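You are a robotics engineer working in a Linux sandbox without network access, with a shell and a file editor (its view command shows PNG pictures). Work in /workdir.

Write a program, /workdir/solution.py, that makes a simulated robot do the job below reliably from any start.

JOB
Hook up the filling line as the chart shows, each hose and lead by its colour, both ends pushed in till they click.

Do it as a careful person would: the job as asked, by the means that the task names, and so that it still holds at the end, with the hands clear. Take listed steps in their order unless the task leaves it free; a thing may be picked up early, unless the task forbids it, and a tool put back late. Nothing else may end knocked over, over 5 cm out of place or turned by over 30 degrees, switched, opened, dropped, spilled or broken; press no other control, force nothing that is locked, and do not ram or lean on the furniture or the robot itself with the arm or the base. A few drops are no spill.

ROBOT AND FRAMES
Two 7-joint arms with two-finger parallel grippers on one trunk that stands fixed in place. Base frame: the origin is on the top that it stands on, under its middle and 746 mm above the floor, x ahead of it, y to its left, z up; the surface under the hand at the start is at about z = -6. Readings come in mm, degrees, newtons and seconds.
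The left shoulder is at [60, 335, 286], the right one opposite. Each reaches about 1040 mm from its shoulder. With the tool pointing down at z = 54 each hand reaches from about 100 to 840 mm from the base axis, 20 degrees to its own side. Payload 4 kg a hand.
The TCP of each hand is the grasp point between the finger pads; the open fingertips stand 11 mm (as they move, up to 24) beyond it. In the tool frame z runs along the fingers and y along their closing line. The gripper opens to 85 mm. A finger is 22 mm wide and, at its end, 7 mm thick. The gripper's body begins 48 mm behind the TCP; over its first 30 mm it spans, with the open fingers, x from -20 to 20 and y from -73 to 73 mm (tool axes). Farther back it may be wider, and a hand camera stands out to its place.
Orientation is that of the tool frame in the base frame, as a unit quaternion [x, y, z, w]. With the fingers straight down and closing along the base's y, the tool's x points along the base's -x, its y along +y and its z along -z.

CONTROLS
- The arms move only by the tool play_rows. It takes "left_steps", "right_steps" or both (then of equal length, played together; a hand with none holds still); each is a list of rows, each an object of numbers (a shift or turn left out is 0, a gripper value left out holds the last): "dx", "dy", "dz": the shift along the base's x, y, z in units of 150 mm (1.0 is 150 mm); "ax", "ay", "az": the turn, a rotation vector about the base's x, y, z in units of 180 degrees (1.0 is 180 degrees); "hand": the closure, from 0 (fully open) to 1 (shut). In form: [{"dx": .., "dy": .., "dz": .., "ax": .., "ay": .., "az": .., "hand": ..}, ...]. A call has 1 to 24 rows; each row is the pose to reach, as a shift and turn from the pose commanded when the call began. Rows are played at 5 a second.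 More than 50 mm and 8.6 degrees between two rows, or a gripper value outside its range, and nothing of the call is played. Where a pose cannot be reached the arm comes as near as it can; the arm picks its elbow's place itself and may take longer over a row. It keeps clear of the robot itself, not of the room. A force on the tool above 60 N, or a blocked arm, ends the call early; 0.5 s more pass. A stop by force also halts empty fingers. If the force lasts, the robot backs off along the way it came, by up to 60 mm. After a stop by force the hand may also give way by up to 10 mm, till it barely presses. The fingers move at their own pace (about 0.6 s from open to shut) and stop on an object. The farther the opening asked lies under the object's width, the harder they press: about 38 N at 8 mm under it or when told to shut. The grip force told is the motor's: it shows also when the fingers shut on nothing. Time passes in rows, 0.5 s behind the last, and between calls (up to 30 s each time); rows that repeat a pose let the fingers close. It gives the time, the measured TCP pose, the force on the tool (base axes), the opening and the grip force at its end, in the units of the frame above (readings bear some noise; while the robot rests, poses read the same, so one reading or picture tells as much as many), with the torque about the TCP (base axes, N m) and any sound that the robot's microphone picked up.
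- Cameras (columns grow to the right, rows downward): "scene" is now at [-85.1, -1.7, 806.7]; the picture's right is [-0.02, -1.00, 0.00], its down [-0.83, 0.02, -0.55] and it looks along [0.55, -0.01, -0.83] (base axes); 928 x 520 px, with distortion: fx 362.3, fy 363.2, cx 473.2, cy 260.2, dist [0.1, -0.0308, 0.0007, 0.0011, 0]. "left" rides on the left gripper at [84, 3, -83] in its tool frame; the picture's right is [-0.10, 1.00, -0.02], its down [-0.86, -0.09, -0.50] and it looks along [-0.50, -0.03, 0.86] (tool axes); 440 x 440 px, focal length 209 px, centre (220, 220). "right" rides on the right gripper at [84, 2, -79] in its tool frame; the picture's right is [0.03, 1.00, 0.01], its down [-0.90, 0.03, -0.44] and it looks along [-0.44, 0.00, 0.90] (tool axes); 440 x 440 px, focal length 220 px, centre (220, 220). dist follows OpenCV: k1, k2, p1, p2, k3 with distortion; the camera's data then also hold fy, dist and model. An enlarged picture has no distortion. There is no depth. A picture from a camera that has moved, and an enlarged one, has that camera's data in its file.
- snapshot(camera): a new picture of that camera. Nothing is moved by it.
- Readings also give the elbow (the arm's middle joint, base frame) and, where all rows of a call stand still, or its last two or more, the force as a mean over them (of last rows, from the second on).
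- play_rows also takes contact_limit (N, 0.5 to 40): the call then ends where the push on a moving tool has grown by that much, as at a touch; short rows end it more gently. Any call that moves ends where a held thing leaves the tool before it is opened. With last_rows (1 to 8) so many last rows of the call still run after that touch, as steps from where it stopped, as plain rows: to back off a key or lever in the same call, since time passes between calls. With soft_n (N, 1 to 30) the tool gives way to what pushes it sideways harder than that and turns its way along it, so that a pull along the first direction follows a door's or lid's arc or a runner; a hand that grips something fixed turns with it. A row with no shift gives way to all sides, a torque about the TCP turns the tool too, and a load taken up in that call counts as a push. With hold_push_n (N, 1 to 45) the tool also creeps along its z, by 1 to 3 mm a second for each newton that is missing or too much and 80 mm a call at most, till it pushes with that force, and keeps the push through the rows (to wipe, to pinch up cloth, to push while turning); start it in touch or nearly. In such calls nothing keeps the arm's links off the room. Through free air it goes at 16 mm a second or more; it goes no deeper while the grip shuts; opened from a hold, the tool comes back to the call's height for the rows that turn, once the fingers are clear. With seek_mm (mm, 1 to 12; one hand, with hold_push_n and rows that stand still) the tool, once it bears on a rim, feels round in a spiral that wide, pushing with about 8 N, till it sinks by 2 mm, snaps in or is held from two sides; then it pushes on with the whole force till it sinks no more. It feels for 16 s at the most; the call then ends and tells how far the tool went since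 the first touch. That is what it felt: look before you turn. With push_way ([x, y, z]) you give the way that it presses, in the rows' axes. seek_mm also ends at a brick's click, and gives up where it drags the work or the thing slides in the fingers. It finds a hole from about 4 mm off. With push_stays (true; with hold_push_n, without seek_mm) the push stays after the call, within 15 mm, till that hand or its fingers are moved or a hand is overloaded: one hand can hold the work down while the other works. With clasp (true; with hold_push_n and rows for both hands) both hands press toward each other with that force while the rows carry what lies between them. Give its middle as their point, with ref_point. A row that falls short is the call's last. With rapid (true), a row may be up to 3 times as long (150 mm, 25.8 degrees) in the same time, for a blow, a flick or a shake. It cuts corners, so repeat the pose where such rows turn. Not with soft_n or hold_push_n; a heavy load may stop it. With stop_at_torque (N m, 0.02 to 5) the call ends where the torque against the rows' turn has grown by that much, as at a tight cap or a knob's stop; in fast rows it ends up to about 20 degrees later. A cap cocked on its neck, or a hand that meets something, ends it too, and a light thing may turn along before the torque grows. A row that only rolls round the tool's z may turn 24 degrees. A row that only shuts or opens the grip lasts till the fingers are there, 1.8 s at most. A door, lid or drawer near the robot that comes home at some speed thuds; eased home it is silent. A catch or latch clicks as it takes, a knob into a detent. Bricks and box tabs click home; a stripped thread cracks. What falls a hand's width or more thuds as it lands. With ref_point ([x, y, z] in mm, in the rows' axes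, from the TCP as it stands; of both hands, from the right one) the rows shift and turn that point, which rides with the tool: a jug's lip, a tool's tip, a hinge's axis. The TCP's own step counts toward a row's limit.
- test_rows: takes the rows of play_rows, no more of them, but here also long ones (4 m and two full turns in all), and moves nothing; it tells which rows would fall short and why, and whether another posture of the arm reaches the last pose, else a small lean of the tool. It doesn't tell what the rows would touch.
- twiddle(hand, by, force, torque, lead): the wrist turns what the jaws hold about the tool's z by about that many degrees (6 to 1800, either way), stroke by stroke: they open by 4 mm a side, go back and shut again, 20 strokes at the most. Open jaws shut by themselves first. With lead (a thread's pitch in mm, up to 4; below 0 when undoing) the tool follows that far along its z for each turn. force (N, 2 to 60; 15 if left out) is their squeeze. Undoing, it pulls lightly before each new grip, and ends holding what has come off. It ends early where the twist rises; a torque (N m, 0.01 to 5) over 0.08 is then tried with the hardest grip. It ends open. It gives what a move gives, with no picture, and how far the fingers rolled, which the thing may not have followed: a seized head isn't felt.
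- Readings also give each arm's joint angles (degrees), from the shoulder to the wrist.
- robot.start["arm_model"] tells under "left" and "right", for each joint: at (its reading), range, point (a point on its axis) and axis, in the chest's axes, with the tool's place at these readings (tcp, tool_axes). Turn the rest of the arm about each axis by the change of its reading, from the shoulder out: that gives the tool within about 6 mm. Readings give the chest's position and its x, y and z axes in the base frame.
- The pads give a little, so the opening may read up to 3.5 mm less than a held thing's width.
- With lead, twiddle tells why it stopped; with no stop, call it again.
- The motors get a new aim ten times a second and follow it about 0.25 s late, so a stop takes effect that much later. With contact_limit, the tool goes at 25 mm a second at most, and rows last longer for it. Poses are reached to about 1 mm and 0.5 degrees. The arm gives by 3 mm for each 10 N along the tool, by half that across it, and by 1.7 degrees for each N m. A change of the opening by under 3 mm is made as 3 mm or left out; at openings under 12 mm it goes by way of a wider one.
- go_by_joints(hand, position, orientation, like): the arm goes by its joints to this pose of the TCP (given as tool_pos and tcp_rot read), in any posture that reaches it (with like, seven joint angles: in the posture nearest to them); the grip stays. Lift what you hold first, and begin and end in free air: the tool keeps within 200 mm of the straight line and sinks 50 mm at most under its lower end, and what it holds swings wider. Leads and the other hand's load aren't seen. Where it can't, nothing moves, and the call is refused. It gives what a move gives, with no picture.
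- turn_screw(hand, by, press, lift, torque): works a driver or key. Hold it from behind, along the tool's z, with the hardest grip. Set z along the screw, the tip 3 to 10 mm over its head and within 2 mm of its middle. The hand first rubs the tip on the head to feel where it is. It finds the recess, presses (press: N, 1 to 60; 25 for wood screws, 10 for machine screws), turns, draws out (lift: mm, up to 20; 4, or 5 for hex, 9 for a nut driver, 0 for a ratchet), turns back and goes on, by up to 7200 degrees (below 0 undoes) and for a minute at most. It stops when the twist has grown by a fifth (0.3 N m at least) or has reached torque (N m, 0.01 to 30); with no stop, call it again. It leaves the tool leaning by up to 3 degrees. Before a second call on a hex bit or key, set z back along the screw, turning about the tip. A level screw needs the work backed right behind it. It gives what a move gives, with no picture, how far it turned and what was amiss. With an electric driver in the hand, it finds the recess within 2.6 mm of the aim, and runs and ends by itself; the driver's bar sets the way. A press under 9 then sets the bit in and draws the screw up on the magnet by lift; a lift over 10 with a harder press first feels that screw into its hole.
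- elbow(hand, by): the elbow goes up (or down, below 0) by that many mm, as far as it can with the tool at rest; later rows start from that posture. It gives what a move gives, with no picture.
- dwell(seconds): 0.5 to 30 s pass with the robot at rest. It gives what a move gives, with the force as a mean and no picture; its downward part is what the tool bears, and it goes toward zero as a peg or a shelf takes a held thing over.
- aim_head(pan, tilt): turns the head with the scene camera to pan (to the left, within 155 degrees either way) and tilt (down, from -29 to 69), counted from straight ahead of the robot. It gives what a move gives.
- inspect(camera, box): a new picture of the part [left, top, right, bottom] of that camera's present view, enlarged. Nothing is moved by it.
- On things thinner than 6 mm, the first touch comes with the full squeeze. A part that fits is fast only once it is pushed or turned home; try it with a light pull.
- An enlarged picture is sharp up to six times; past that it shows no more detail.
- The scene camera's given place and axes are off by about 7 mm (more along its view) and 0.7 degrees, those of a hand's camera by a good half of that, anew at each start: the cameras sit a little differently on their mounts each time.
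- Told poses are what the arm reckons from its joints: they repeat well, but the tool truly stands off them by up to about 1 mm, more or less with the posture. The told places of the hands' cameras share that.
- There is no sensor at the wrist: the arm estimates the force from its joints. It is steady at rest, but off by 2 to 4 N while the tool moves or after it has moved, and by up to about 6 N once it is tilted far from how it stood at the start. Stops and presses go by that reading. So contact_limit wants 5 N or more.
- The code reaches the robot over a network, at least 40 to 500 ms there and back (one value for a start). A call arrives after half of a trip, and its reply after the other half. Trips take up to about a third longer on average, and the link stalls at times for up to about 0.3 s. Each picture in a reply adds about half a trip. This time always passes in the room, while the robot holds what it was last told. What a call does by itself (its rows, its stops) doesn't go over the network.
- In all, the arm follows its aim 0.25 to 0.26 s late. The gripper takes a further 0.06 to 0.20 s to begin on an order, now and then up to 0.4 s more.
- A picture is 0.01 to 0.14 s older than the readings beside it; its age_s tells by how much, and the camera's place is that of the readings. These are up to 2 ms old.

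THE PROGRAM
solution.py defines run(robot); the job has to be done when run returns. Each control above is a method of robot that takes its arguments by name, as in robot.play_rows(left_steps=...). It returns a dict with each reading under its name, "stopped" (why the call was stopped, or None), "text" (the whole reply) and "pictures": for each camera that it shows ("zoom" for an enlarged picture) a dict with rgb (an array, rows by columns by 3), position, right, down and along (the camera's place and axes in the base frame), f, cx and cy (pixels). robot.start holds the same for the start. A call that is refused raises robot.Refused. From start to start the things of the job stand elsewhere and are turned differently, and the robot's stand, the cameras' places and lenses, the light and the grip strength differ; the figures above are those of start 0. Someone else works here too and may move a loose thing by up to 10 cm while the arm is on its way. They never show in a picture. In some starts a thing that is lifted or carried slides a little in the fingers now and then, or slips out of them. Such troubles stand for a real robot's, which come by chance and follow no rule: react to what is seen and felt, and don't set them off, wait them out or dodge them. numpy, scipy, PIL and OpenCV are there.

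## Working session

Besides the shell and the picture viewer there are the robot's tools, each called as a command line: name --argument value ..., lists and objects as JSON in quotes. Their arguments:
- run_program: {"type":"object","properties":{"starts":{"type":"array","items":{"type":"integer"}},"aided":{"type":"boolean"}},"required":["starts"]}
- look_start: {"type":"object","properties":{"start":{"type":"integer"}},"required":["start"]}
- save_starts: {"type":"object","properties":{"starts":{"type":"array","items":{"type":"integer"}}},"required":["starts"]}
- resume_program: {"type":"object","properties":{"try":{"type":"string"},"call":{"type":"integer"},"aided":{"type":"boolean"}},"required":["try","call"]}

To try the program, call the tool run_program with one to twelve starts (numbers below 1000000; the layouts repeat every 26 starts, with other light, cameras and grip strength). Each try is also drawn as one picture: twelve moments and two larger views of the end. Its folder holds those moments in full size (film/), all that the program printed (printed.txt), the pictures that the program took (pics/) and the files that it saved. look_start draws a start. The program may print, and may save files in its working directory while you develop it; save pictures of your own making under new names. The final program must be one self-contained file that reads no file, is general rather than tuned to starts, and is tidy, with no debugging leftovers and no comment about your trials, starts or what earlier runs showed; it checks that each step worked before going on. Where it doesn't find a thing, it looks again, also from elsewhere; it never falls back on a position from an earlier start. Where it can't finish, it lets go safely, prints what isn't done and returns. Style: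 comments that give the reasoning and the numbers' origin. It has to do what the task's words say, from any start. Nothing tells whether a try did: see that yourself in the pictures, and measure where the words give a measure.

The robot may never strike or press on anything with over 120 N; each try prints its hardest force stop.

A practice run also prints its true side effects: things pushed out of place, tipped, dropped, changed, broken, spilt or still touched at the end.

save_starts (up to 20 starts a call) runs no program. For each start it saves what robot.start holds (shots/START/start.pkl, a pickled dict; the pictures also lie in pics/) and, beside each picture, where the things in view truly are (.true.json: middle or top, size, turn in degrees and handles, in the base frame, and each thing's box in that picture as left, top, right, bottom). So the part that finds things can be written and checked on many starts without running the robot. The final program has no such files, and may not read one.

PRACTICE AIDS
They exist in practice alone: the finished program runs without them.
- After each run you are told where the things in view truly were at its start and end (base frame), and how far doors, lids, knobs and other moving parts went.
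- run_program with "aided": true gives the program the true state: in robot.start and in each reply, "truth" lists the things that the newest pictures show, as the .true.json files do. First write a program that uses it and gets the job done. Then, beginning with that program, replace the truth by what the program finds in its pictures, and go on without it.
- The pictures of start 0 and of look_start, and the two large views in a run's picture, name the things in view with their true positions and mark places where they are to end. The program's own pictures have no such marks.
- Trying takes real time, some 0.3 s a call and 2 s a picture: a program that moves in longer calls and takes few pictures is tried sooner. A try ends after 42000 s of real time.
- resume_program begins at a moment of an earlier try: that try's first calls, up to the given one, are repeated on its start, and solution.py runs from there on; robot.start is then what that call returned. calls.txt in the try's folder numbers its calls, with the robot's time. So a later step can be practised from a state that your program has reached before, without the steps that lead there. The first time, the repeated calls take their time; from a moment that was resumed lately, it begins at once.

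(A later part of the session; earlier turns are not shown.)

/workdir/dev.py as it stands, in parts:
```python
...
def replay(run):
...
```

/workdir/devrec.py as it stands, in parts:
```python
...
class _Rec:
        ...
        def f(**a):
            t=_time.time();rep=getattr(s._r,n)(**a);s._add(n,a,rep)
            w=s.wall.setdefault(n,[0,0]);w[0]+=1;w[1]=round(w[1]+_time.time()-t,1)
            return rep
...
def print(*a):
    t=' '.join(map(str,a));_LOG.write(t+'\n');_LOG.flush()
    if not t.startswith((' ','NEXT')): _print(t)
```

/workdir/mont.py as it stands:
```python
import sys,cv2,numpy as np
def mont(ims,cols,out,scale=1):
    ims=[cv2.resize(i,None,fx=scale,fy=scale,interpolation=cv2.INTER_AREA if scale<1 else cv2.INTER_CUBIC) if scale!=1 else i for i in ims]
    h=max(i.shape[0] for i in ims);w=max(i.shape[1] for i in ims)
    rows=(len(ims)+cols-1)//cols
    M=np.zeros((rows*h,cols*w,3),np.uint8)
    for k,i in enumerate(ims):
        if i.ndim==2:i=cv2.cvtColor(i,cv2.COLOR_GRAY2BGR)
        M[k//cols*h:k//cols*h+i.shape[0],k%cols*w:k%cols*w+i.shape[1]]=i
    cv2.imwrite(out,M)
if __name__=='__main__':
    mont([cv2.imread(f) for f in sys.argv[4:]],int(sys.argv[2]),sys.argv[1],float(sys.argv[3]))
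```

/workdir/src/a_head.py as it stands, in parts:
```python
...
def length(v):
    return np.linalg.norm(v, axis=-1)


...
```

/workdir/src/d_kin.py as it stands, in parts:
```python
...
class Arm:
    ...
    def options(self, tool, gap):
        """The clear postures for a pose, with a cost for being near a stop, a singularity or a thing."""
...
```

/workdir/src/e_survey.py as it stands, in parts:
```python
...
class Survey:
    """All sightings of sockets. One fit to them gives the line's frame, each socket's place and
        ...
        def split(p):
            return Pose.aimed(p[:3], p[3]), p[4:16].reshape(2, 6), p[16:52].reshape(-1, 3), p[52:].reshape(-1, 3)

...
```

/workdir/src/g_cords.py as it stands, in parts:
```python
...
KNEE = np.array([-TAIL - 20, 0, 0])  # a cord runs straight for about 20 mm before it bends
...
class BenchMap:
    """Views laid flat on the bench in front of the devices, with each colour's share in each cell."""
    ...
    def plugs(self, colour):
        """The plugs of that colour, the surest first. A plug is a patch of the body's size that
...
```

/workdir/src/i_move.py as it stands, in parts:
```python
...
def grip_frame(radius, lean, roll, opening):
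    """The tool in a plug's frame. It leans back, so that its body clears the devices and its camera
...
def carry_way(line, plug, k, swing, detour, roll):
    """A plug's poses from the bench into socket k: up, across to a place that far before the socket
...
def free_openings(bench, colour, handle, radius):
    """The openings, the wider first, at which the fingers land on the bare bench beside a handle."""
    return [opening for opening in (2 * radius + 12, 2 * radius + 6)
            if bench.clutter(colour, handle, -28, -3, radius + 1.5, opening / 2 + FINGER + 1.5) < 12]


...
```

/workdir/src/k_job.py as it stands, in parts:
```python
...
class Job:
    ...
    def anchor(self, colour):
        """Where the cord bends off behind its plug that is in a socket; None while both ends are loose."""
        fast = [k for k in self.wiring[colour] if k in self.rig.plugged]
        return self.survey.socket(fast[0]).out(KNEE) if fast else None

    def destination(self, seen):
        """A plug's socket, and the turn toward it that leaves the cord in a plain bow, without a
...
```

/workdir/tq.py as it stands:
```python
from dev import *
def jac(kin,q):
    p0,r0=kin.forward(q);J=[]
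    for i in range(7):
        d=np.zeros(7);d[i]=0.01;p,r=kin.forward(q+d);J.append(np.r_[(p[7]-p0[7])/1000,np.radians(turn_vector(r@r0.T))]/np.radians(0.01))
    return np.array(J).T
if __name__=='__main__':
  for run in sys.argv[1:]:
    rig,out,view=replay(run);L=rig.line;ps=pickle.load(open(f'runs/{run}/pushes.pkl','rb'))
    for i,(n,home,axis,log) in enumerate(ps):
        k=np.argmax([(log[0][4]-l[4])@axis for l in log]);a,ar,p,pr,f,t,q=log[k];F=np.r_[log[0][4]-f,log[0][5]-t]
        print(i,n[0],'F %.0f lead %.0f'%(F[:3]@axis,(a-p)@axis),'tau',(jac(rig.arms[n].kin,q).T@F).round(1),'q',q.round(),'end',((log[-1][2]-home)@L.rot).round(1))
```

```bash
cd /workdir; for s in 24 13 5 1; do echo == $s; grep -E "HOOK|push|TOW" runs/018_start$s/log.txt | python3 -c "
import sys,re
for l in sys.stdin:
    if 'push' in l:
        t=re.findall(r'(-?[\d.]+):(-?\d+),(-?\d+),(-?\d+)(!?)',l);b=re.findall(r'\[.*?\]',l)
        pre=[x for x in t if not x[4]];sn=[x for x in t if x[4]]
        print('   ',b[0],' '.join(f'{x[0]}:{x[1]}' for x in pre[1:]),'SNAP' if sn else 'none',' '.join(f'{x[0]}:{x[1]}' for x in sn[:1]+sn[1:][-3:]),'lat',pre[-1][2:4],b[1])
    else: print(l.strip()[:24].split('swing')[0],end='')
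"; done; python3 tq.py 018_start24 018_start13 018_start5 018_start1 | grep -E "^[0-3] " | cut -c1-130
```

```text
== 24
HOOK left URN OUT     [-0.1 -0.2] -11.6:1 -9.9:2 -8.8:7 -8.4:12 -6.0:12 -5.6:16 -5.0:21 -3.8:23 -1.8:23 SNAP 0.0:24 1.4:37 1.7:37 1.8:37 lat ('1', '5') [ 0.3 -0.5]
TOW right r 3.5 at [-163TOW right r 3.5 at [-170TOW right r 3.5 at [-183HOOK right FILTER IN swi    [-0.4  0.4] -11.9:0 -10.7:3 -10.0:5 -9.6:10 -6.5:9 -6.3:12 -5.5:16 -5.0:19 SNAP -2.1:17 5.4:42 5.4:42 5.5:45 lat ('-1', '2') [-0.3 -0. ]
HOOK right SWITCH START     [-0.6 -0.2] -14.0:-1 -11.4:3 -9.1:4 -6.9:4 -5.8:6 -3.9:7 SNAP -1.3:7 4.9:41 4.9:41 5.1:42 lat ('-0', '2') [-0.   1.2]
HOOK left PUMP START swi    [-0.7  0.3] -14.3:0 -11.7:2 -11.0:4 -10.0:7 -6.8:9 -6.4:10 -5.6:14 -5.1:16 -4.7:19 -3.4:20 SNAP -0.6:18 5.5:34 5.4:37 5.6:38 lat ('2', '3') [0.1 4.7]
HOOK left PUMP POWER swi    [-0.4  0.2] -9.7:1 -7.9:1 -6.0:6 -5.1:9 -4.4:10 SNAP -0.5:9 lat ('-1', '0') [-0.2 -0.5]
HOOK right BATTERY POWER    [-0.1  0.5] -10.0:0 -8.4:3 -7.5:8 -6.4:12 -5.9:14 -4.9:18 -4.0:21 SNAP -0.2:19 lat ('1', '4') [ 0.  -0.4]
HOOK right PUMP IN     [-1.  -0.1] -11.9:-2 -10.2:0 -8.4:5 -8.2:8 -5.7:10 -4.8:14 -4.2:16 -3.7:18 SNAP 0.3:16 lat ('-0', '2') [-0.2 -0.5]
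HOOK left FILTER OUT swi    [-0.1 -0.6] -12.4:0 -11.5:3 -11.3:8 -10.5:12 -7.5:10 -7.2:14 -6.7:18 -6.4:23 -5.0:24 SNAP -2.5:26 lat ('0', '1') [0.  0.8]
HOOK left NOZZLES A swin    [0.  0.1] -12.0:-1 -10.4:3 -9.6:5 -9.1:8 -8.7:10 -6.5:9 -6.2:12 -5.8:14 -5.7:17 -5.6:20 -4.3:22 -2.5:22 SNAP -0.2:21 lat ('3', '2') [-0.2 -1.5]
HOOK left PUMP A     [-0.6 -0.2] -11.9:-1 -10.5:1 -9.4:5 -7.2:6 -6.7:9 -5.8:12 -5.3:14 -4.7:18 SNAP -1.9:17 lat ('2', '1') [-0.1 -0.2]
HOOK left PUMP B     [-0.2 -1.1] -12.1:0 -10.3:4 -9.8:6 -9.2:11 -6.7:9 -6.3:14 -5.8:17 -5.3:18 -4.8:20 SNAP -1.6:19 lat ('2', '-0') [-0.  -0.2]
HOOK left NOZZLES B swin    [-0.5  0.4] -11.4:0 -10.6:2 -9.8:4 -9.5:8 -9.3:11 -6.1:10 -5.9:13 -5.6:16 -5.4:17 -4.8:20 -4.3:21 SNAP -0.6:21 lat ('2', '1') [ 0.2 -0.3]
== 13
HOOK left URN OUT     [-0.4 -0.3] -11.8:-0 -10.6:3 -10.1:9 -7.3:8 -7.0:11 -6.0:14 -5.5:17 SNAP -2.5:18 5.2:38 5.1:39 4.9:39 lat ('1', '2') [0.3 4.7]
HOOK left FILTER IN swin    [-0.  -0.5] -11.9:-1 -8.5:-1 -7.1:1 -5.6:6 -3.4:7 -2.9:11 -2.2:14 -1.7:16 -1.1:20 -0.9:24 -0.9:23 -0.7:24 -0.8:24 -0.7:25 -0.6:24 -0.6:24 none  lat ('0', '5') [-0.4 -0. ]
    [-0.4 -0.1] -2.5:5 -2.4:9 -2.3:13 SNAP 0.0:14 1.3:25 1.3:25 1.2:24 lat ('-1', '-1') [ 0.1 -0.3]
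HOOK left FILTER OUT swi    [-0.2 -0.1] -11.8:-1 -10.0:2 -9.0:4 -7.2:5 -6.3:9 -5.7:13 -5.0:16 -4.5:20 -2.1:19 SNAP -0.6:22 -0.4:26 -0.4:26 -0.3:25 lat ('0', '1') [ 0.1 -0.3]
HOOK left PUMP IN     [-0.2  0.3] -12.4:0 -11.9:5 -11.5:9 -9.0:9 -8.1:13 -8.0:16 -7.4:19 -7.4:23 -6.1:24 -3.7:24 SNAP -2.2:24 lat ('3', '4') [0.2 0.8]
HOOK left NOZZLES A swin    [-0.7  0.3] -11.7:0 -10.3:3 -9.6:7 -9.0:10 -6.6:9 -6.3:10 -6.0:12 -5.5:14 -5.0:17 -4.4:20 SNAP -0.3:17 lat ('3', '0') [ 0.3 -0.2]
HOOK left PUMP A     [0.5 0.1] -11.8:-1 -10.6:2 -10.2:4 -9.5:8 -7.3:9 -7.0:11 -6.3:15 -5.9:18 -4.8:21 -3.3:22 SNAP -0.7:22 lat ('2', '3') [ 0.  -0.3]
HOOK left PUMP POWER swi    [-0.7  0.2] -10.1:1 -8.5:4 -8.0:7 -6.9:10 -6.6:12 -6.0:16 -5.5:17 -5.2:21 -4.5:22 SNAP -0.1:21 lat ('3', '2') [-0.1 -0.7]
HOOK right BATTERY POWER    [-0.7  1.1] -10.1:1 -8.5:5 -7.2:5 -6.0:11 -5.3:13 SNAP -1.7:13 lat ('-0', '1') [-0.1 -0.1]
HOOK right SWITCH START     [ 1.3 -0.3] -13.9:3 -12.1:2 -11.1:6 -7.9:5 -6.8:11 -6.3:14 -5.1:17 SNAP -1.6:15 lat ('1', '2') [-0.3  0.7]
TOW left r 2 at [-132. -TOW left r 2 at [-134. -HOOK left PUMP B     [ 0.6 -0.1] -11.8:0 -10.2:4 -9.7:7 -7.4:7 -6.9:10 -6.2:12 -5.5:15 -5.0:17 SNAP -0.9:16 lat ('1', '-0') [0.1 0.1]
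HOOK left NOZZLES B swin    [-0.1 -0.3] -12.2:0 -11.0:4 -10.9:5 -10.5:8 -10.3:11 -7.3:11 -7.0:13 -6.8:14 -6.5:17 -6.1:20 -5.1:22 -5.1:25 -4.9:28 SNAP -1.2:26 lat ('-0', '-1') [ 0.3 -0.1]
== 5
TOW right r 7 at [ -48. HOOK left URN OUT     [-0.2 -0.5] -12.7:1 -11.6:6 -10.4:7 -8.3:8 -7.8:11 -7.3:14 -6.6:18 -6.2:21 SNAP -1.1:17 2.8:25 3.1:25 3.1:26 lat ('1', '2') [0.2 6.1]
TOW right r 3.5 at [-160TOW left r 3.5 at [-188.TOW right r 3.5 at [-188TOW right r 3.5 at [-191HOOK right FILTER IN swi    [-0.8 -0.7] -12.6:-1 -10.4:2 -9.5:5 -9.4:8 -6.5:10 -6.5:12 -6.0:15 -5.3:17 -4.8:21 -4.7:24 -4.4:28 SNAP -0.2:27 0.1:35 0.2:36 0.2:35 lat ('-1', '2') [ 0.  -0.3]
HOOK left PUMP POWER swi    [-0.   0.7] -9.9:1 -8.1:3 -6.8:4 -5.6:10 -3.6:9 SNAP -1.4:9 4.1:34 4.3:34 4.4:35 lat ('2', '0') [0.3 4.9]
TOW right r 2 at [-136. HOOK left BATTERY POWER     [ 0.5 -0.1] -9.2:-0 -7.7:3 -7.5:6 -5.9:7 -5.5:8 -4.8:10 -4.4:12 -3.9:14 SNAP -0.2:13 0.0:25 0.1:27 0.2:30 lat ('2', '2') [0.7 0.2]
HOOK left FILTER OUT swi    [0.  0.3] -12.1:1 -10.4:3 -9.8:5 -8.6:8 -7.0:11 -6.5:15 -5.9:18 -4.9:22 -4.6:27 SNAP -0.8:25 lat ('1', '-1') [ 0.5 -0.5]
HOOK right PUMP IN     [ 0.4 -0.1] -12.3:0 -9.1:1 -8.2:3 -7.5:7 -7.4:10 -4.8:11 -4.7:14 -4.1:17 -3.9:19 -3.8:22 -2.5:24 SNAP -0.0:24 lat ('-0', '6') [ 0.3 -1. ]
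HOOK left NOZZLES A swin    [0.2 0.3] -11.9:-1 -9.5:4 -8.8:6 -8.6:9 -6.4:7 -5.7:12 -5.0:13 -4.4:17 -4.0:19 -2.5:21 -1.3:20 SNAP 0.1:22 lat ('4', '2') [ 0.3 -0.3]
HOOK left PUMP A     [ 0.5 -0.2] -11.6:0 -10.3:5 -9.3:6 -8.1:8 -6.9:10 -6.7:14 -6.0:16 -5.2:18 -4.9:24 -0.2:23 0.1:25 SNAP 1.4:28 lat ('-0', '0') [0.  1.8]
TOW left r 2 at [ -95. -HOOK left PUMP B     [0.2 0.3] -11.4:2 -9.6:3 -8.9:6 -8.4:9 -5.8:9 -5.7:12 -5.2:15 -4.7:19 -3.7:22 -3.0:24 SNAP 0.5:23 lat ('2', '1') [0.6 1.3]
HOOK left NOZZLES B swin    [-0.4  0. ] -13.1:1 -10.7:2 -10.2:6 -9.9:8 -9.2:12 -6.7:10 -6.3:14 -6.3:16 -5.8:20 -5.1:23 -4.9:24 -3.9:26 -3.7:27 -3.5:27 none  lat ('1', '1') [0.8 1.8]
    [-0.4  0.4] -3.5:4 -3.5:7 -3.1:11 -2.7:13 -2.6:16 -2.4:19 -2.3:22 -2.2:24 SNAP 1.5:26 lat ('0', '-1') [0.4 1.5]
HOOK right SWITCH START     [-0.5 -0.1] -13.9:-1 -10.9:1 -9.6:4 -8.2:8 -5.4:7 -4.5:11 -3.9:16 -3.4:19 SNAP 0.7:17 lat ('0', '5') [-0.1 -1. ]
HOOK left PUMP START swi    [-0.1  0.8] -13.8:-1 -11.0:0 -10.0:3 -9.1:6 -6.1:5 -5.8:7 -4.8:11 -4.2:14 -3.6:16 SNAP -1.0:18 lat ('-0', '1') [0.1 0.1]
== 1
HOOK right SWITCH START     [-0.1 -0.2] -13.6:-0 -11.2:-0 -9.5:4 -6.9:5 -5.5:7 -4.4:10 -3.8:13 SNAP -0.6:13 5.8:38 5.8:38 5.8:38 lat ('-1', '4') [-0.4  1.4]
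HOOK left PUMP START swi    [-0.1 -0.2] -13.8:-0 -10.9:1 -10.0:3 -6.8:3 -5.8:6 -5.1:8 -4.1:10 SNAP -0.6:8 5.9:34 6.0:36 6.1:36 lat ('-1', '2') [-0.2  4.3]
HOOK left PUMP POWER swi    [0.  0.1] -9.2:1 -8.3:4 -7.2:6 -6.0:9 -5.5:11 -5.1:13 -4.6:16 -2.6:16 SNAP -0.2:16 5.7:31 5.8:32 5.9:32 lat ('1', '1') [0.3 4.2]
HOOK right BATTERY POWER    [-0.4  0.6] -8.8:0 -7.7:4 -6.7:8 -5.4:11 -4.6:14 -4.1:18 SNAP -0.5:16 5.9:36 5.9:36 5.9:36 lat ('-1', '4') [-0.2  2.1]
HOOK left PUMP B     [ 0.6 -0.3] -11.7:1 -10.3:1 -9.7:6 -6.8:7 -6.3:10 -5.7:13 -5.2:15 -4.6:19 SNAP -1.2:19 lat ('1', '0') [ 0.3 -0. ]
HOOK left NOZZLES B swin    [-0.2 -1. ] -12.6:0 -10.0:3 -8.9:5 -8.5:8 -6.1:8 -5.8:10 -5.1:13 -4.8:16 -4.0:19 SNAP 0.1:17 lat ('0', '-0') [ 0.1 -0.4]
HOOK right PUMP IN     [-0.2 -0.9] -12.5:2 -10.4:3 -9.1:8 -7.5:8 -6.5:13 -6.0:15 -5.5:20 -4.6:21 -4.5:24 SNAP -1.1:23 lat ('-0', '4') [ 0.2 -0.2]
HOOK left FILTER OUT swi    [-0.2  0.6] -12.4:-0 -9.5:-0 -8.5:5 -7.7:7 -4.8:9 -4.5:13 -4.0:15 -3.3:20 -2.8:24 -2.8:28 SNAP 0.2:26 lat ('-0', '1') [0.  0.4]
TOW right r 3.5 at [ -84HOOK left NOZZLES A swin    [0.4 0. ] -12.2:-0 -10.8:2 -10.0:5 -9.8:8 -9.2:11 -6.8:12 -6.6:14 -6.1:16 -5.9:19 -5.1:21 -4.8:23 -4.6:26 -4.6:25 -4.6:25 none  lat ('2', '-1') [0.2 0.3]
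    [0.2 0.2] -3.1:3 -3.2:8 -3.2:11 -3.1:14 -3.0:17 -3.1:19 -3.1:22 -3.0:25 -2.9:26 -2.7:26 -2.6:26 none  lat ('2', '-2') [ 0.7 -0.5]
    [-0.1  0.1] -3.4:4 -3.3:7 -3.4:10 -3.5:12 -3.4:15 -3.4:17 -3.5:20 -3.3:23 -3.3:26 -2.2:27 SNAP 0.0:28 lat ('2', '1') [-0.2 -0.8]
HOOK left PUMP A     [-0.1 -0.1] -11.2:1 -10.3:5 -9.8:8 -8.9:10 -7.1:10 -6.5:14 -5.9:18 -5.5:20 -3.2:20 SNAP -0.7:22 lat ('1', '3') [0.1 0.4]
HOOK right FILTER IN swi    [-0.3  0.1] -12.3:1 -11.6:5 -10.7:9 -8.3:8 -7.9:12 -7.0:16 -6.5:19 -5.3:19 SNAP -2.8:19 lat ('-0', '1') [0.3 0.5]
HOOK right URN OUT     [ 0.5 -0.8] -11.7:1 -10.1:2 -9.5:6 -8.7:10 -8.5:12 -5.4:11 -4.9:15 -4.9:17 -4.3:22 -3.7:24 -3.5:27 SNAP -0.8:27 lat ('-0', '1') [-0.5  0.3]
0 l F 37 lead 31 tau [ -4.7  -6.3  11.7 -16.2  -7.7   8.7   0.1] q [ 68.  61.  78. 114. 107. -61.  40.] end [ 1.8  0.3 -0.3]
1 r F 45 lead 36 tau [-16.9 -10.4  16.4 -18.3   8.9  -6.7   0.1] q [ 39.  48. -13.  84.  24.  44. 117.] end [ 5.5 -0.3 -0. ]
2 r F 42 lead 29 tau [  3.1  -8.8 -10.4 -21.3   8.4  -8.9  -0.1] q [-54.  55. -66. 114.  72.  50. 131.] end [ 5.1 -0.   1.3]
3 l F 38 lead 33 tau [-21.5  -3.2  18.3  -3.7   8.2   8.6   0.2] q [ 69.  63.  39.  56. 151. -63. -38.] end [5.6 0.1 4.6]
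0 l F 39 lead 34 tau [ -3.3  -7.    9.1 -19.5  -7.5   8.5  -0.1] q [ 64.  52.  66. 115. 113. -49.  40.] end [4.9 0.3 4.6]
1 l F 25 lead 26 tau [ -6.   -4.5   9.3 -11.3  -0.9   8.1   0. ] q [ 67.  46.  49. 108. 130. -38.  11.] end [-0.6 -0.5  0.1]
2 l F 25 lead 20 tau [ -6.1  -4.    9.1 -11.3  -1.    8.   -0. ] q [ 68.  45.  49. 110. 130. -37.  10.] end [ 1.2  0.4 -0.2]
3 l F 26 lead 24 tau [ -8.9  -4.9  11.2 -10.7   1.7   8.3   0. ] q [ 60.  44.  32. 100. 152. -35. -14.] end [-0.3 -0.  -0.2]
0 l F 27 lead 24 tau [ -2.1  -5.3   4.  -15.   -1.3   8.2  -0. ] q [ 38.  36.  28. 114. 146. -26.  19.] end [3.1 0.1 6. ]
1 r F 36 lead 32 tau [-18.6   5.1  18.7  -7.6   6.5  -8.3  -0. ] q [-118.  -53. -150.   77.  -21.   50.  143.] end [ 0.2  0.  -0.4
2 l F 35 lead 34 tau [-17.1  -3.6  14.2 -10.6   8.4  -5.5  -0.1] q [ 51.  58. -13.  59.  22.  59. 117.] end [4.4 0.3 4.8]
3 l F 30 lead 31 tau [-24.   -5.4  14.1  -6.8   5.2  -2.    0.1] q [ 64.  70.  -6.  41.  14.  34. 107.] end [0.2 0.8 0.3]
0 r F 39 lead 29 tau [  1.5  -4.3 -10.7 -17.2   9.1  -7.8  -0.1] q [-74.  74. -89. 126.  75.  62. 129.] end [ 5.8 -0.4  1.4]
1 l F 36 lead 35 tau [-19.7  -1.6  19.   -4.3   6.8   8.4  -0.1] q [ 79.  54.  39.  77. 152. -52. -38.] end [ 6.1 -0.2  4.3]
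2 l F 32 lead 32 tau [-18.   -3.4  15.   -8.3   8.8  -1.   -0. ] q [ 50.  57. -26.  65.  36.  60.  99.] end [5.9 0.2 4.2]
3 r F 37 lead 24 tau [  6.3  -2.5 -11.3 -11.8   8.7  -8.4  -0.1] q [-73.  75. -92. 126.  84.  77. 125.] end [ 5.9 -0.2  2.1]
```

```bash
cd /workdir && grep -vE "push|held|hole|standout" runs/018_start24/log.txt | sed -n 7,24p | cut -c1-150; grep -vE "push|held|hole|standout|JUDGE|took|lying" runs/018_start13/log.txt | cut -c1-150; grep -vE "push|held|hole|standout|JUDGE|took|lying" runs/018_start5/log.txt | cut -c1-150;  ls runs/018_start13/map*| tr '\n' ' '
```

```text
NEXT red [(20, [-181.0, -153.0], None)] call 84
  lying red [324.6  11.6   2.3] h-110.1 r-1.3 1.3 1.0
  TOW right r 3.5 at [-163. -112.    4.] h-108 lean 0 roll 0 endroll 0 open 22 cost 2.3 to [-110.  -83.]
  took right gap 4.9 grip 41.5 off [0.26 0.11 0.15]
NEXT red [(30, [-182.0, -139.0], None)] call 101
  lying red [322.2  26.8   2.7] h-106.4 r1.2 1.7 1.0
  TOW right r 3.5 at [-170.  -95.    4.] h-109 lean 0 roll 0 endroll 0 open 22 cost 2.3 to [-139.  -43.]
  took right gap 5.2 grip 41.3 off [ 0.08 -0.33  0.15]
NEXT red [(20, [-207.0, -125.0], None)] call 118
  lying red [297.1  39.3   4.5] h-121.7 r-12.7 3.4 1.0
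  TOW right r 3.5 at [-183.  -90.    4.] h-117 lean 0 roll 0 endroll 0 open 22 cost 2.7 to [-83. -91.]
  took right gap 4.9 grip 41.8 off [-0.06 -0.3  -0.45]
NEXT red [(5, [-148.0, -156.0], 'right')] call 136
  lying red [357.7  13.5   3.2] h-93.4 r-0.9 2.1 1.0
  HOOK right FILTER IN swing 94 at [-148. -153.    8.] h-94 lean 10 roll 0 endroll 0 open 28 cost 3.6 to [ -70. -100.]
  lying red [357.7  13.2   1.4] h-93.5 r-0.5 0.4 0.99
  took right gap 16.4 grip 41.7 off [-0.15  0.07 -0.1 ]
  JUDGE FILTER IN True
NEXT red [(24, [-113.0, -226.0], 'right'), (7, [-55.0, 36.0], 'left')] call 48
  HOOK left URN OUT swing -82 at [-55.  32.   8.] h82 lean 10 roll 0 endroll 0 open 28 cost 3.0 to [-120.   -0.]
NEXT red [(7, [-242.0, -94.0], 'left')] call 95
  HOOK left FILTER IN swing 145 at [-237.  -94.    8.] h-145 lean 10 roll 0 endroll 0 open 28 cost 5.3 to [ -70. -100.]
NEXT yellow [(28, [-163.0, -94.0], 'right'), (8, [-52.0, 143.0], 'left')] call 160
  HOOK left FILTER OUT swing -66 at [-54. 137.   8.] h66 lean 10 roll 0 endroll 0 open 28 cost 2.4 to [-120. -150.]
NEXT yellow [(6, [-243.0, -217.0], 'left')] call 200
  HOOK left PUMP IN swing 152 at [-236. -215.   10.] h-152 lean 10 roll 0 endroll 0 open 28 cost 4.3 to [-120. -220.]
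NEXT blue [(16, [-307.0, 118.0], 'right'), (6, [-286.0, -261.0], 'left')] call 236
  HOOK left NOZZLES A swing 70 at [-277. -260.    8.] h-70 lean 10 roll 0 endroll 0 open 28 cost 4.5 to [-120. -475.]
NEXT blue [(8, [-301.0, -270.0], 'left')] call 271
  HOOK left PUMP A swing -126 at [-294. -269.    8.] h126 lean 20 roll 0 endroll 0 open 28 cost 5.1 to [-120. -265.]
NEXT black [(4, [-93.0, -372.0], 'left')] call 310
  HOOK left PUMP POWER swing -72 at [ -90. -368.    7.] h72 lean 10 roll 0 endroll 0 open 26 cost 2.3 to [-120. -405.]
NEXT black [(7, [-244.0, -727.0], 'right')] call 351
  HOOK right BATTERY POWER swing 126 at [-245. -728.    7.] h-126 lean 10 roll 0 endroll 0 open 26 cost 5.2 to [-120. -665.]
NEXT white [(13, [-86.0, -719.0], 'right'), (15, [-132.0, -306.0], 'left')] call 381
  HOOK right SWITCH START swing 75 at [ -79. -709.   11.] h-75 lean 10 roll 0 endroll 0 open 26 cost 2.6 to [-120. -590.]
NEXT white [(3, [-136.0, -308.0], 'left')] call 416
Trying again, since no hand can get at the white plug.
NEXT white [(13, [-136.0, -308.0], 'left')] call 424
  TOW left r 2 at [-132. -369.    2.] h102 lean 0 roll 0 endroll 0 open 22 cost 2.0 to [-217. -421.]
NEXT white [(23, [-132.0, -309.0], 'left')] call 441
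  TOW left r 2 at [-134. -369.    2.] h102 lean 0 roll 0 endroll 0 open 22 cost 2.3 to [-262. -448.]
Trying again, since a white plug is not to be found.
NEXT green [(10, [-304.0, -348.0], 'left'), (20, [-374.0, -722.0], None)] call 477
  HOOK left PUMP B swing -80 at [-297. -346.    8.] h80 lean 10 roll 0 endroll 0 open 28 cost 2.7 to [-120. -310.]
NEXT green [(9, [-323.0, -497.0], 'left')] call 512
  HOOK left NOZZLES B swing 134 at [-314. -494.    8.] h-134 lean 10 roll 0 endroll -15 open 28 cost 5.7 to [-120. -520.]
Trying again, since a white plug is not to be found.
Not done: PUMP START.
wall 1025 {'play_rows': [315, 655.7], 'go_by_joints': [148, 239.9], 'aim_head': [1, 0.6], 'snapshot': [32, 14.4], 'inspect': [103, 65.1]}
NEXT white [(15, [-51.0, -650.0], 'right'), (22, [-84.0, -246.0], 'left')] call 37
  TOW right r 7 at [ -48. -646.    7.] h-108 lean 0 roll 10 endroll 10 open 20 cost 7.4 to [-102. -783.]
NEXT red [(26, [-131.0, -109.0], 'right'), (8, [-1.0, 128.0], 'left')] call 54
  HOOK left URN OUT swing -54 at [ -7. 125.   8.] h54 lean 10 roll 0 endroll 0 open 28 cost 2.8 to [-120.   -0.]
NEXT red [(5, [-168.0, -160.0], 'right')] call 98
  TOW right r 3.5 at [-160. -119.    4.] h-102 lean 0 roll 0 endroll 0 open 22 cost 1.3 to [-135.  -64.]
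NEXT red [(20, [-217.0, -121.0], None)] call 114
  TOW left r 3.5 at [-188.  -87.    4.] h-122 lean 0 roll 0 endroll 0 open 22 cost 3.5 to [-139.  -52.]
NEXT red [(30, [-217.0, -118.0], None)] call 132
  TOW right r 3.5 at [-188.  -87.    4.] h-129 lean 0 roll 0 endroll 0 open 22 cost 2.1 to [-140.  -53.]
NEXT red [(40, [-215.0, -110.0], None)] call 148
  TOW right r 3.5 at [-191.  -77.    4.] h-126 lean 0 roll 0 endroll 0 open 22 cost 2.4 to [-91. -67.]
NEXT red [(5, [-98.0, -160.0], 'right')] call 165
  HOOK right FILTER IN swing 75 at [-100. -158.    8.] h-75 lean 10 roll 0 endroll 0 open 28 cost 3.4 to [ -70. -100.]
NEXT black [(10, [-135.0, -277.0], 'left'), (20, [-128.0, -722.0], None)] call 208
The left arm tries another way: it found no way there; nothing moved
The left arm tries another way: it found no way there; nothing moved
  HOOK left PUMP POWER swing -102 at [-135. -276.    7.] h102 lean 10 roll 0 endroll 0 open 26 cost 2.2 to [-120. -405.]
NEXT black [(20, [-119.0, -730.0], None)] call 255
  TOW right r 2 at [-136. -687.    2.] h-71 lean 0 roll 0 endroll 0 open 22 cost 4.7 to [-151. -538.]
NEXT black [(11, [-132.0, -580.0], 'left')] call 272
  HOOK left BATTERY POWER swing 41 at [-130. -576.    7.] h-41 lean 20 roll 0 endroll -30 open 26 cost 9.5 to [ -70. -665.]
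NEXT yellow [(14, [-254.0, -187.0], 'right'), (11, [-146.0, 47.0], 'left')] call 313
  HOOK left FILTER OUT swing -54 at [-150.   44.    8.] h54 lean 10 roll 0 endroll 0 open 28 cost 2.5 to [-120. -150.]
NEXT yellow [(5, [-249.0, -188.0], 'right')] call 346
  HOOK right PUMP IN swing 163 at [-247. -187.    8.] h-163 lean 10 roll 0 endroll 0 open 28 cost 4.1 to [-120. -220.]
NEXT blue [(12, [-284.0, 134.0], 'right'), (6, [-150.0, -229.0], 'left')] call 382
  HOOK left NOZZLES A swing 69 at [-151. -228.    8.] h-69 lean 10 roll 0 endroll 0 open 28 cost 2.6 to [-120. -475.]
NEXT blue [(4, [-267.0, -246.0], 'left')] call 421
  HOOK left PUMP A swing -118 at [-267. -245.    8.] h118 lean 10 roll 0 endroll 0 open 28 cost 2.7 to [-120. -265.]
NEXT white [(19, [-106.0, -788.0], 'right'), (10, [-70.0, -378.0], 'left')] call 460
  TOW left r 2 at [ -95. -519.    2.] h-95 lean 20 roll 0 endroll 0 open 22 cost 9.0 to [-157. -656.]
NEXT green [(8, [-294.0, -321.0], 'left'), (18, [-217.0, -698.0], 'left')] call 481
The left arm tries another way: it found no way there; nothing moved
  HOOK left PUMP B swing -92 at [-291. -318.    8.] h92 lean 10 roll 0 endroll 0 open 28 cost 2.5 to [-120. -310.]
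NEXT green [(8, [-261.0, -549.0], 'left')] call 521
  HOOK left NOZZLES B swing 115 at [-257. -547.    8.] h-115 lean 20 roll 0 endroll 0 open 28 cost 5.3 to [-120. -520.]
NEXT white [(14, [-91.0, -890.0], 'right'), (20, [-118.0, -499.0], 'right')] call 579
  HOOK right SWITCH START swing 62 at [ -89. -883.   11.] h-62 lean 10 roll 0 endroll 0 open 26 cost 3.3 to [ -70. -590.]
NEXT white [(3, [-107.0, -473.0], 'left')] call 613
  HOOK left PUMP START swing 5 at [-105. -471.    7.] h-5 lean 10 roll 0 endroll 0 open 26 cost 1.6 to [-120. -360.]
All twelve ends are home as the chart shows.
wall 1232 {'play_rows': [380, 849.3], 'go_by_joints': [163, 243.2], 'aim_head': [1, 0.9], 'snapshot': [22, 11.9], 'inspect': [118, 78.9]}
runs/018_start13/map048.jpg runs/018_start13/map052.jpg runs/018_start13/map095.jpg runs/018_start13/map099.jpg runs/018_start13/map160.jpg runs/018_start13/map163.jpg runs/018_start13/map200.jpg runs/018_start13/map203.jpg runs/018_start13/map236.jpg runs/018_start13/map239.jpg runs/018_start13/map271.jpg runs/018_start13/map277.jpg runs/018_start13/map310.jpg runs/018_start13/map315.jpg runs/018_start13/map347.jpg runs/018_start13/map354.jpg runs/018_start13/map381.jpg runs/018_start13/map386.jpg runs/018_start13/map416.jpg runs/018_start13/map419.jpg runs/018_start13/map424.jpg runs/018_start13/map427.jpg runs/018_start13/map441.jpg runs/018_start13/map444.jpg runs/018_start13/map458.jpg runs/018_start13/map477.jpg runs/018_start13/map481.jpg runs/018_start13/map512.jpg runs/018_start13/map518.jpg runs/018_start13/map553.jpg 
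```

```bash
cd /workdir && rm -f v/a.png && python3 - <<'E'
import cv2,numpy as np
def c(f,y0,y1):
    im=cv2.imread('runs/'+f+'.jpg');a=int((320-y0)/1.25);b=int((320-y1)/1.25);return cv2.resize(im[:240,a:b],None,fx=1.4,fy=1.4,interpolation=cv2.INTER_CUBIC)
import glob
print(sorted(glob.glob('runs/018_start5/map*'))[:8],[f[-7:] for f in sorted(glob.glob('runs/018_start5/map4*'))])
g=sorted(glob.glob('runs/018_start5/map*'));n=lambda k:[f for f in g if int(f[-7:-4])>k][0][5:-4]
r=[[c('018_start13/map416',-200,-800),c('018_start13/map419',-200,-800)],[c(n(37),-300,-900),c(n(98),150,-450)],[c(n(459),-250,-850),c(n(460),-250,-850)]]
cv2.imwrite('v/a.png',np.vstack([np.hstack(x) for x in r]))
E
```

```text
['runs/018_start5/map037.jpg', 'runs/018_start5/map040.jpg', 'runs/018_start5/map054.jpg', 'runs/018_start5/map058.jpg', 'runs/018_start5/map098.jpg', 'runs/018_start5/map101.jpg', 'runs/018_start5/map114.jpg', 'runs/018_start5/map118.jpg'] ['421.jpg', '425.jpg', '460.jpg', '464.jpg', '481.jpg', '487.jpg']
```

View /workdir/v/a.png

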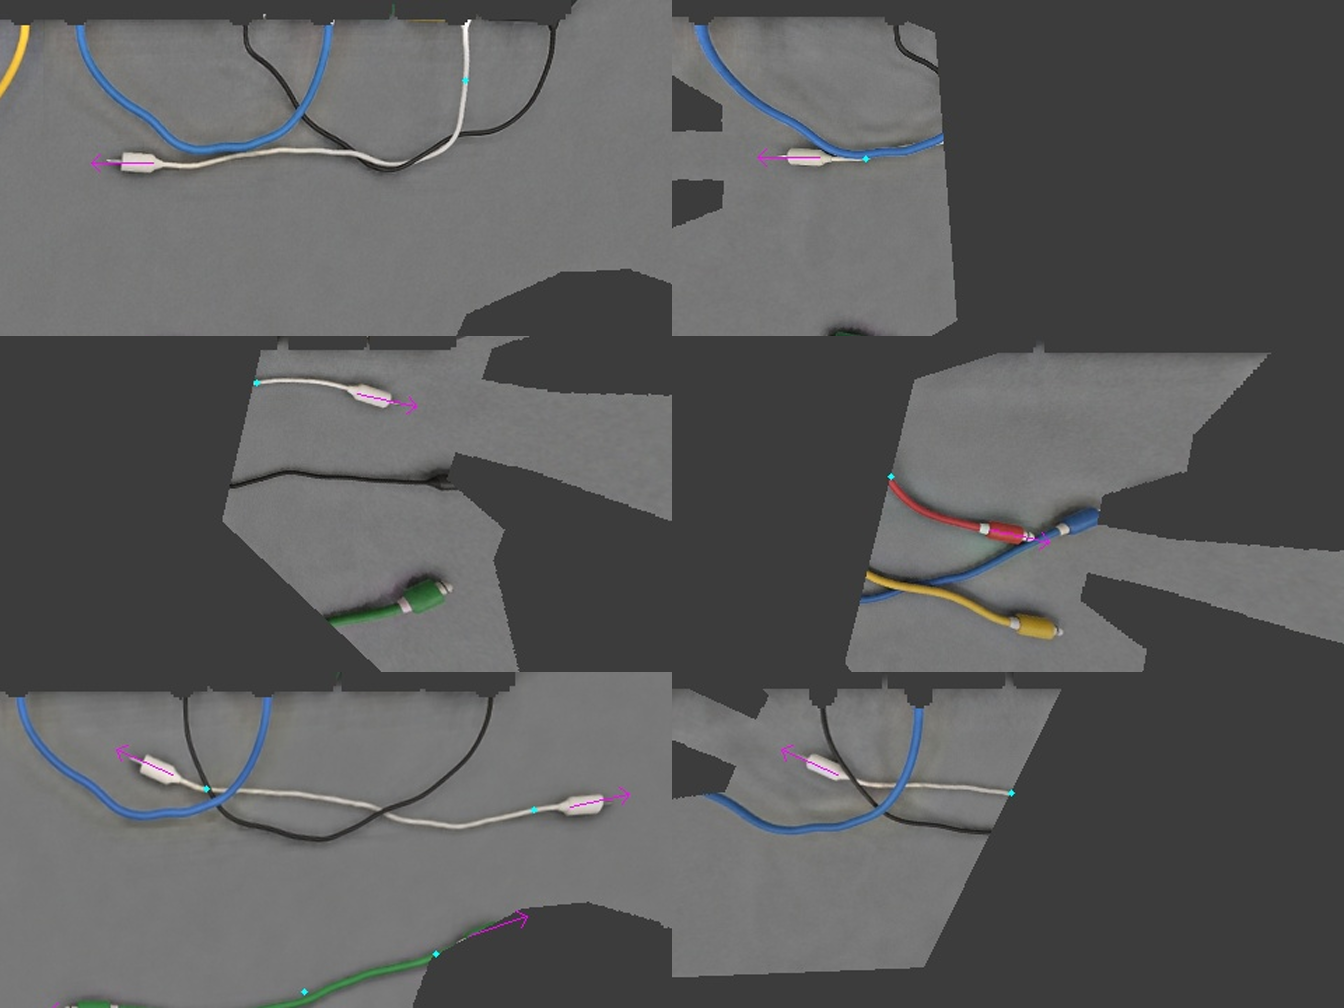

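```bash
cd /workdir && grep -A1 "TOW.* r 2 " runs/018_*/log.txt | grep took | cut -c1-120; cat >> dev.py <<'E'
WIRING={'red':[0,1],'yellow':[2,3],'blue':[4,8],'green':[5,9],'white':[6,10],'black':[7,11]}
def job_of(rig):
    J=Job.__new__(Job);J.rig=rig;J.arms=list(rig.arms.values());J.survey=Survey(rig);J.wiring=WIRING;J.loose=[];J.failures=[];return J
def at_call(out,c): return [j for j,o in enumerate(out) if o[0]==c][0]
E
cat > t12.py <<'E'
from dev import *
rig,out,view=replay('018_start24');L=rig.line;J=job_of(rig);rig.plugged={0:True}
j=at_call(out,84);m=BenchMap(rig,[view(j-1),view(j)],4);s=m.plugs('red')[0];k,sw=J.destination(s);print(k,sw,free_openings(m,'red',s.pose,8))
for d in (120,70):
    w=carry_way(L,s.pose,k,sw,d,0);print([round(length(p.out(KNEE)-J.anchor('red'))) for p in w])
    g=grip_frame(8,10,0,28)
    for a in J.arms: print(a.name,[len(a.options(p@g,28)[0]) for p in w])
E
python3 t12.py
```

```text
runs/018_start13/log.txt-  took left gap 4.8 grip 43.5 off [0.59 0.23 0.25]
runs/018_start13/log.txt-  took left gap 4.8 grip 43.8 off [-0.4   0.01 -0.05]
runs/018_start5/log.txt-  took right gap 3.0 grip 42.9 off [-0.28  0.14 -0.13]
runs/018_start5/log.txt-  took left gap 0.0 grip 41.6 off [-0.25 -0.08  0.14]
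1 108.0 []
[165, 165, 163, 162, 160, 160, 159, 110, 106, 100]
left [57, 57, 50, 48, 50, 49, 46, 58, 62, 62]
right [57, 57, 53, 52, 58, 58, 60, 71, 70, 70]
[165, 165, 153, 143, 135, 129, 126, 110, 106, 100]
left [57, 57, 62, 64, 64, 62, 61, 58, 62, 62]
right [57, 57, 55, 60, 66, 70, 68, 71, 70, 70]
```

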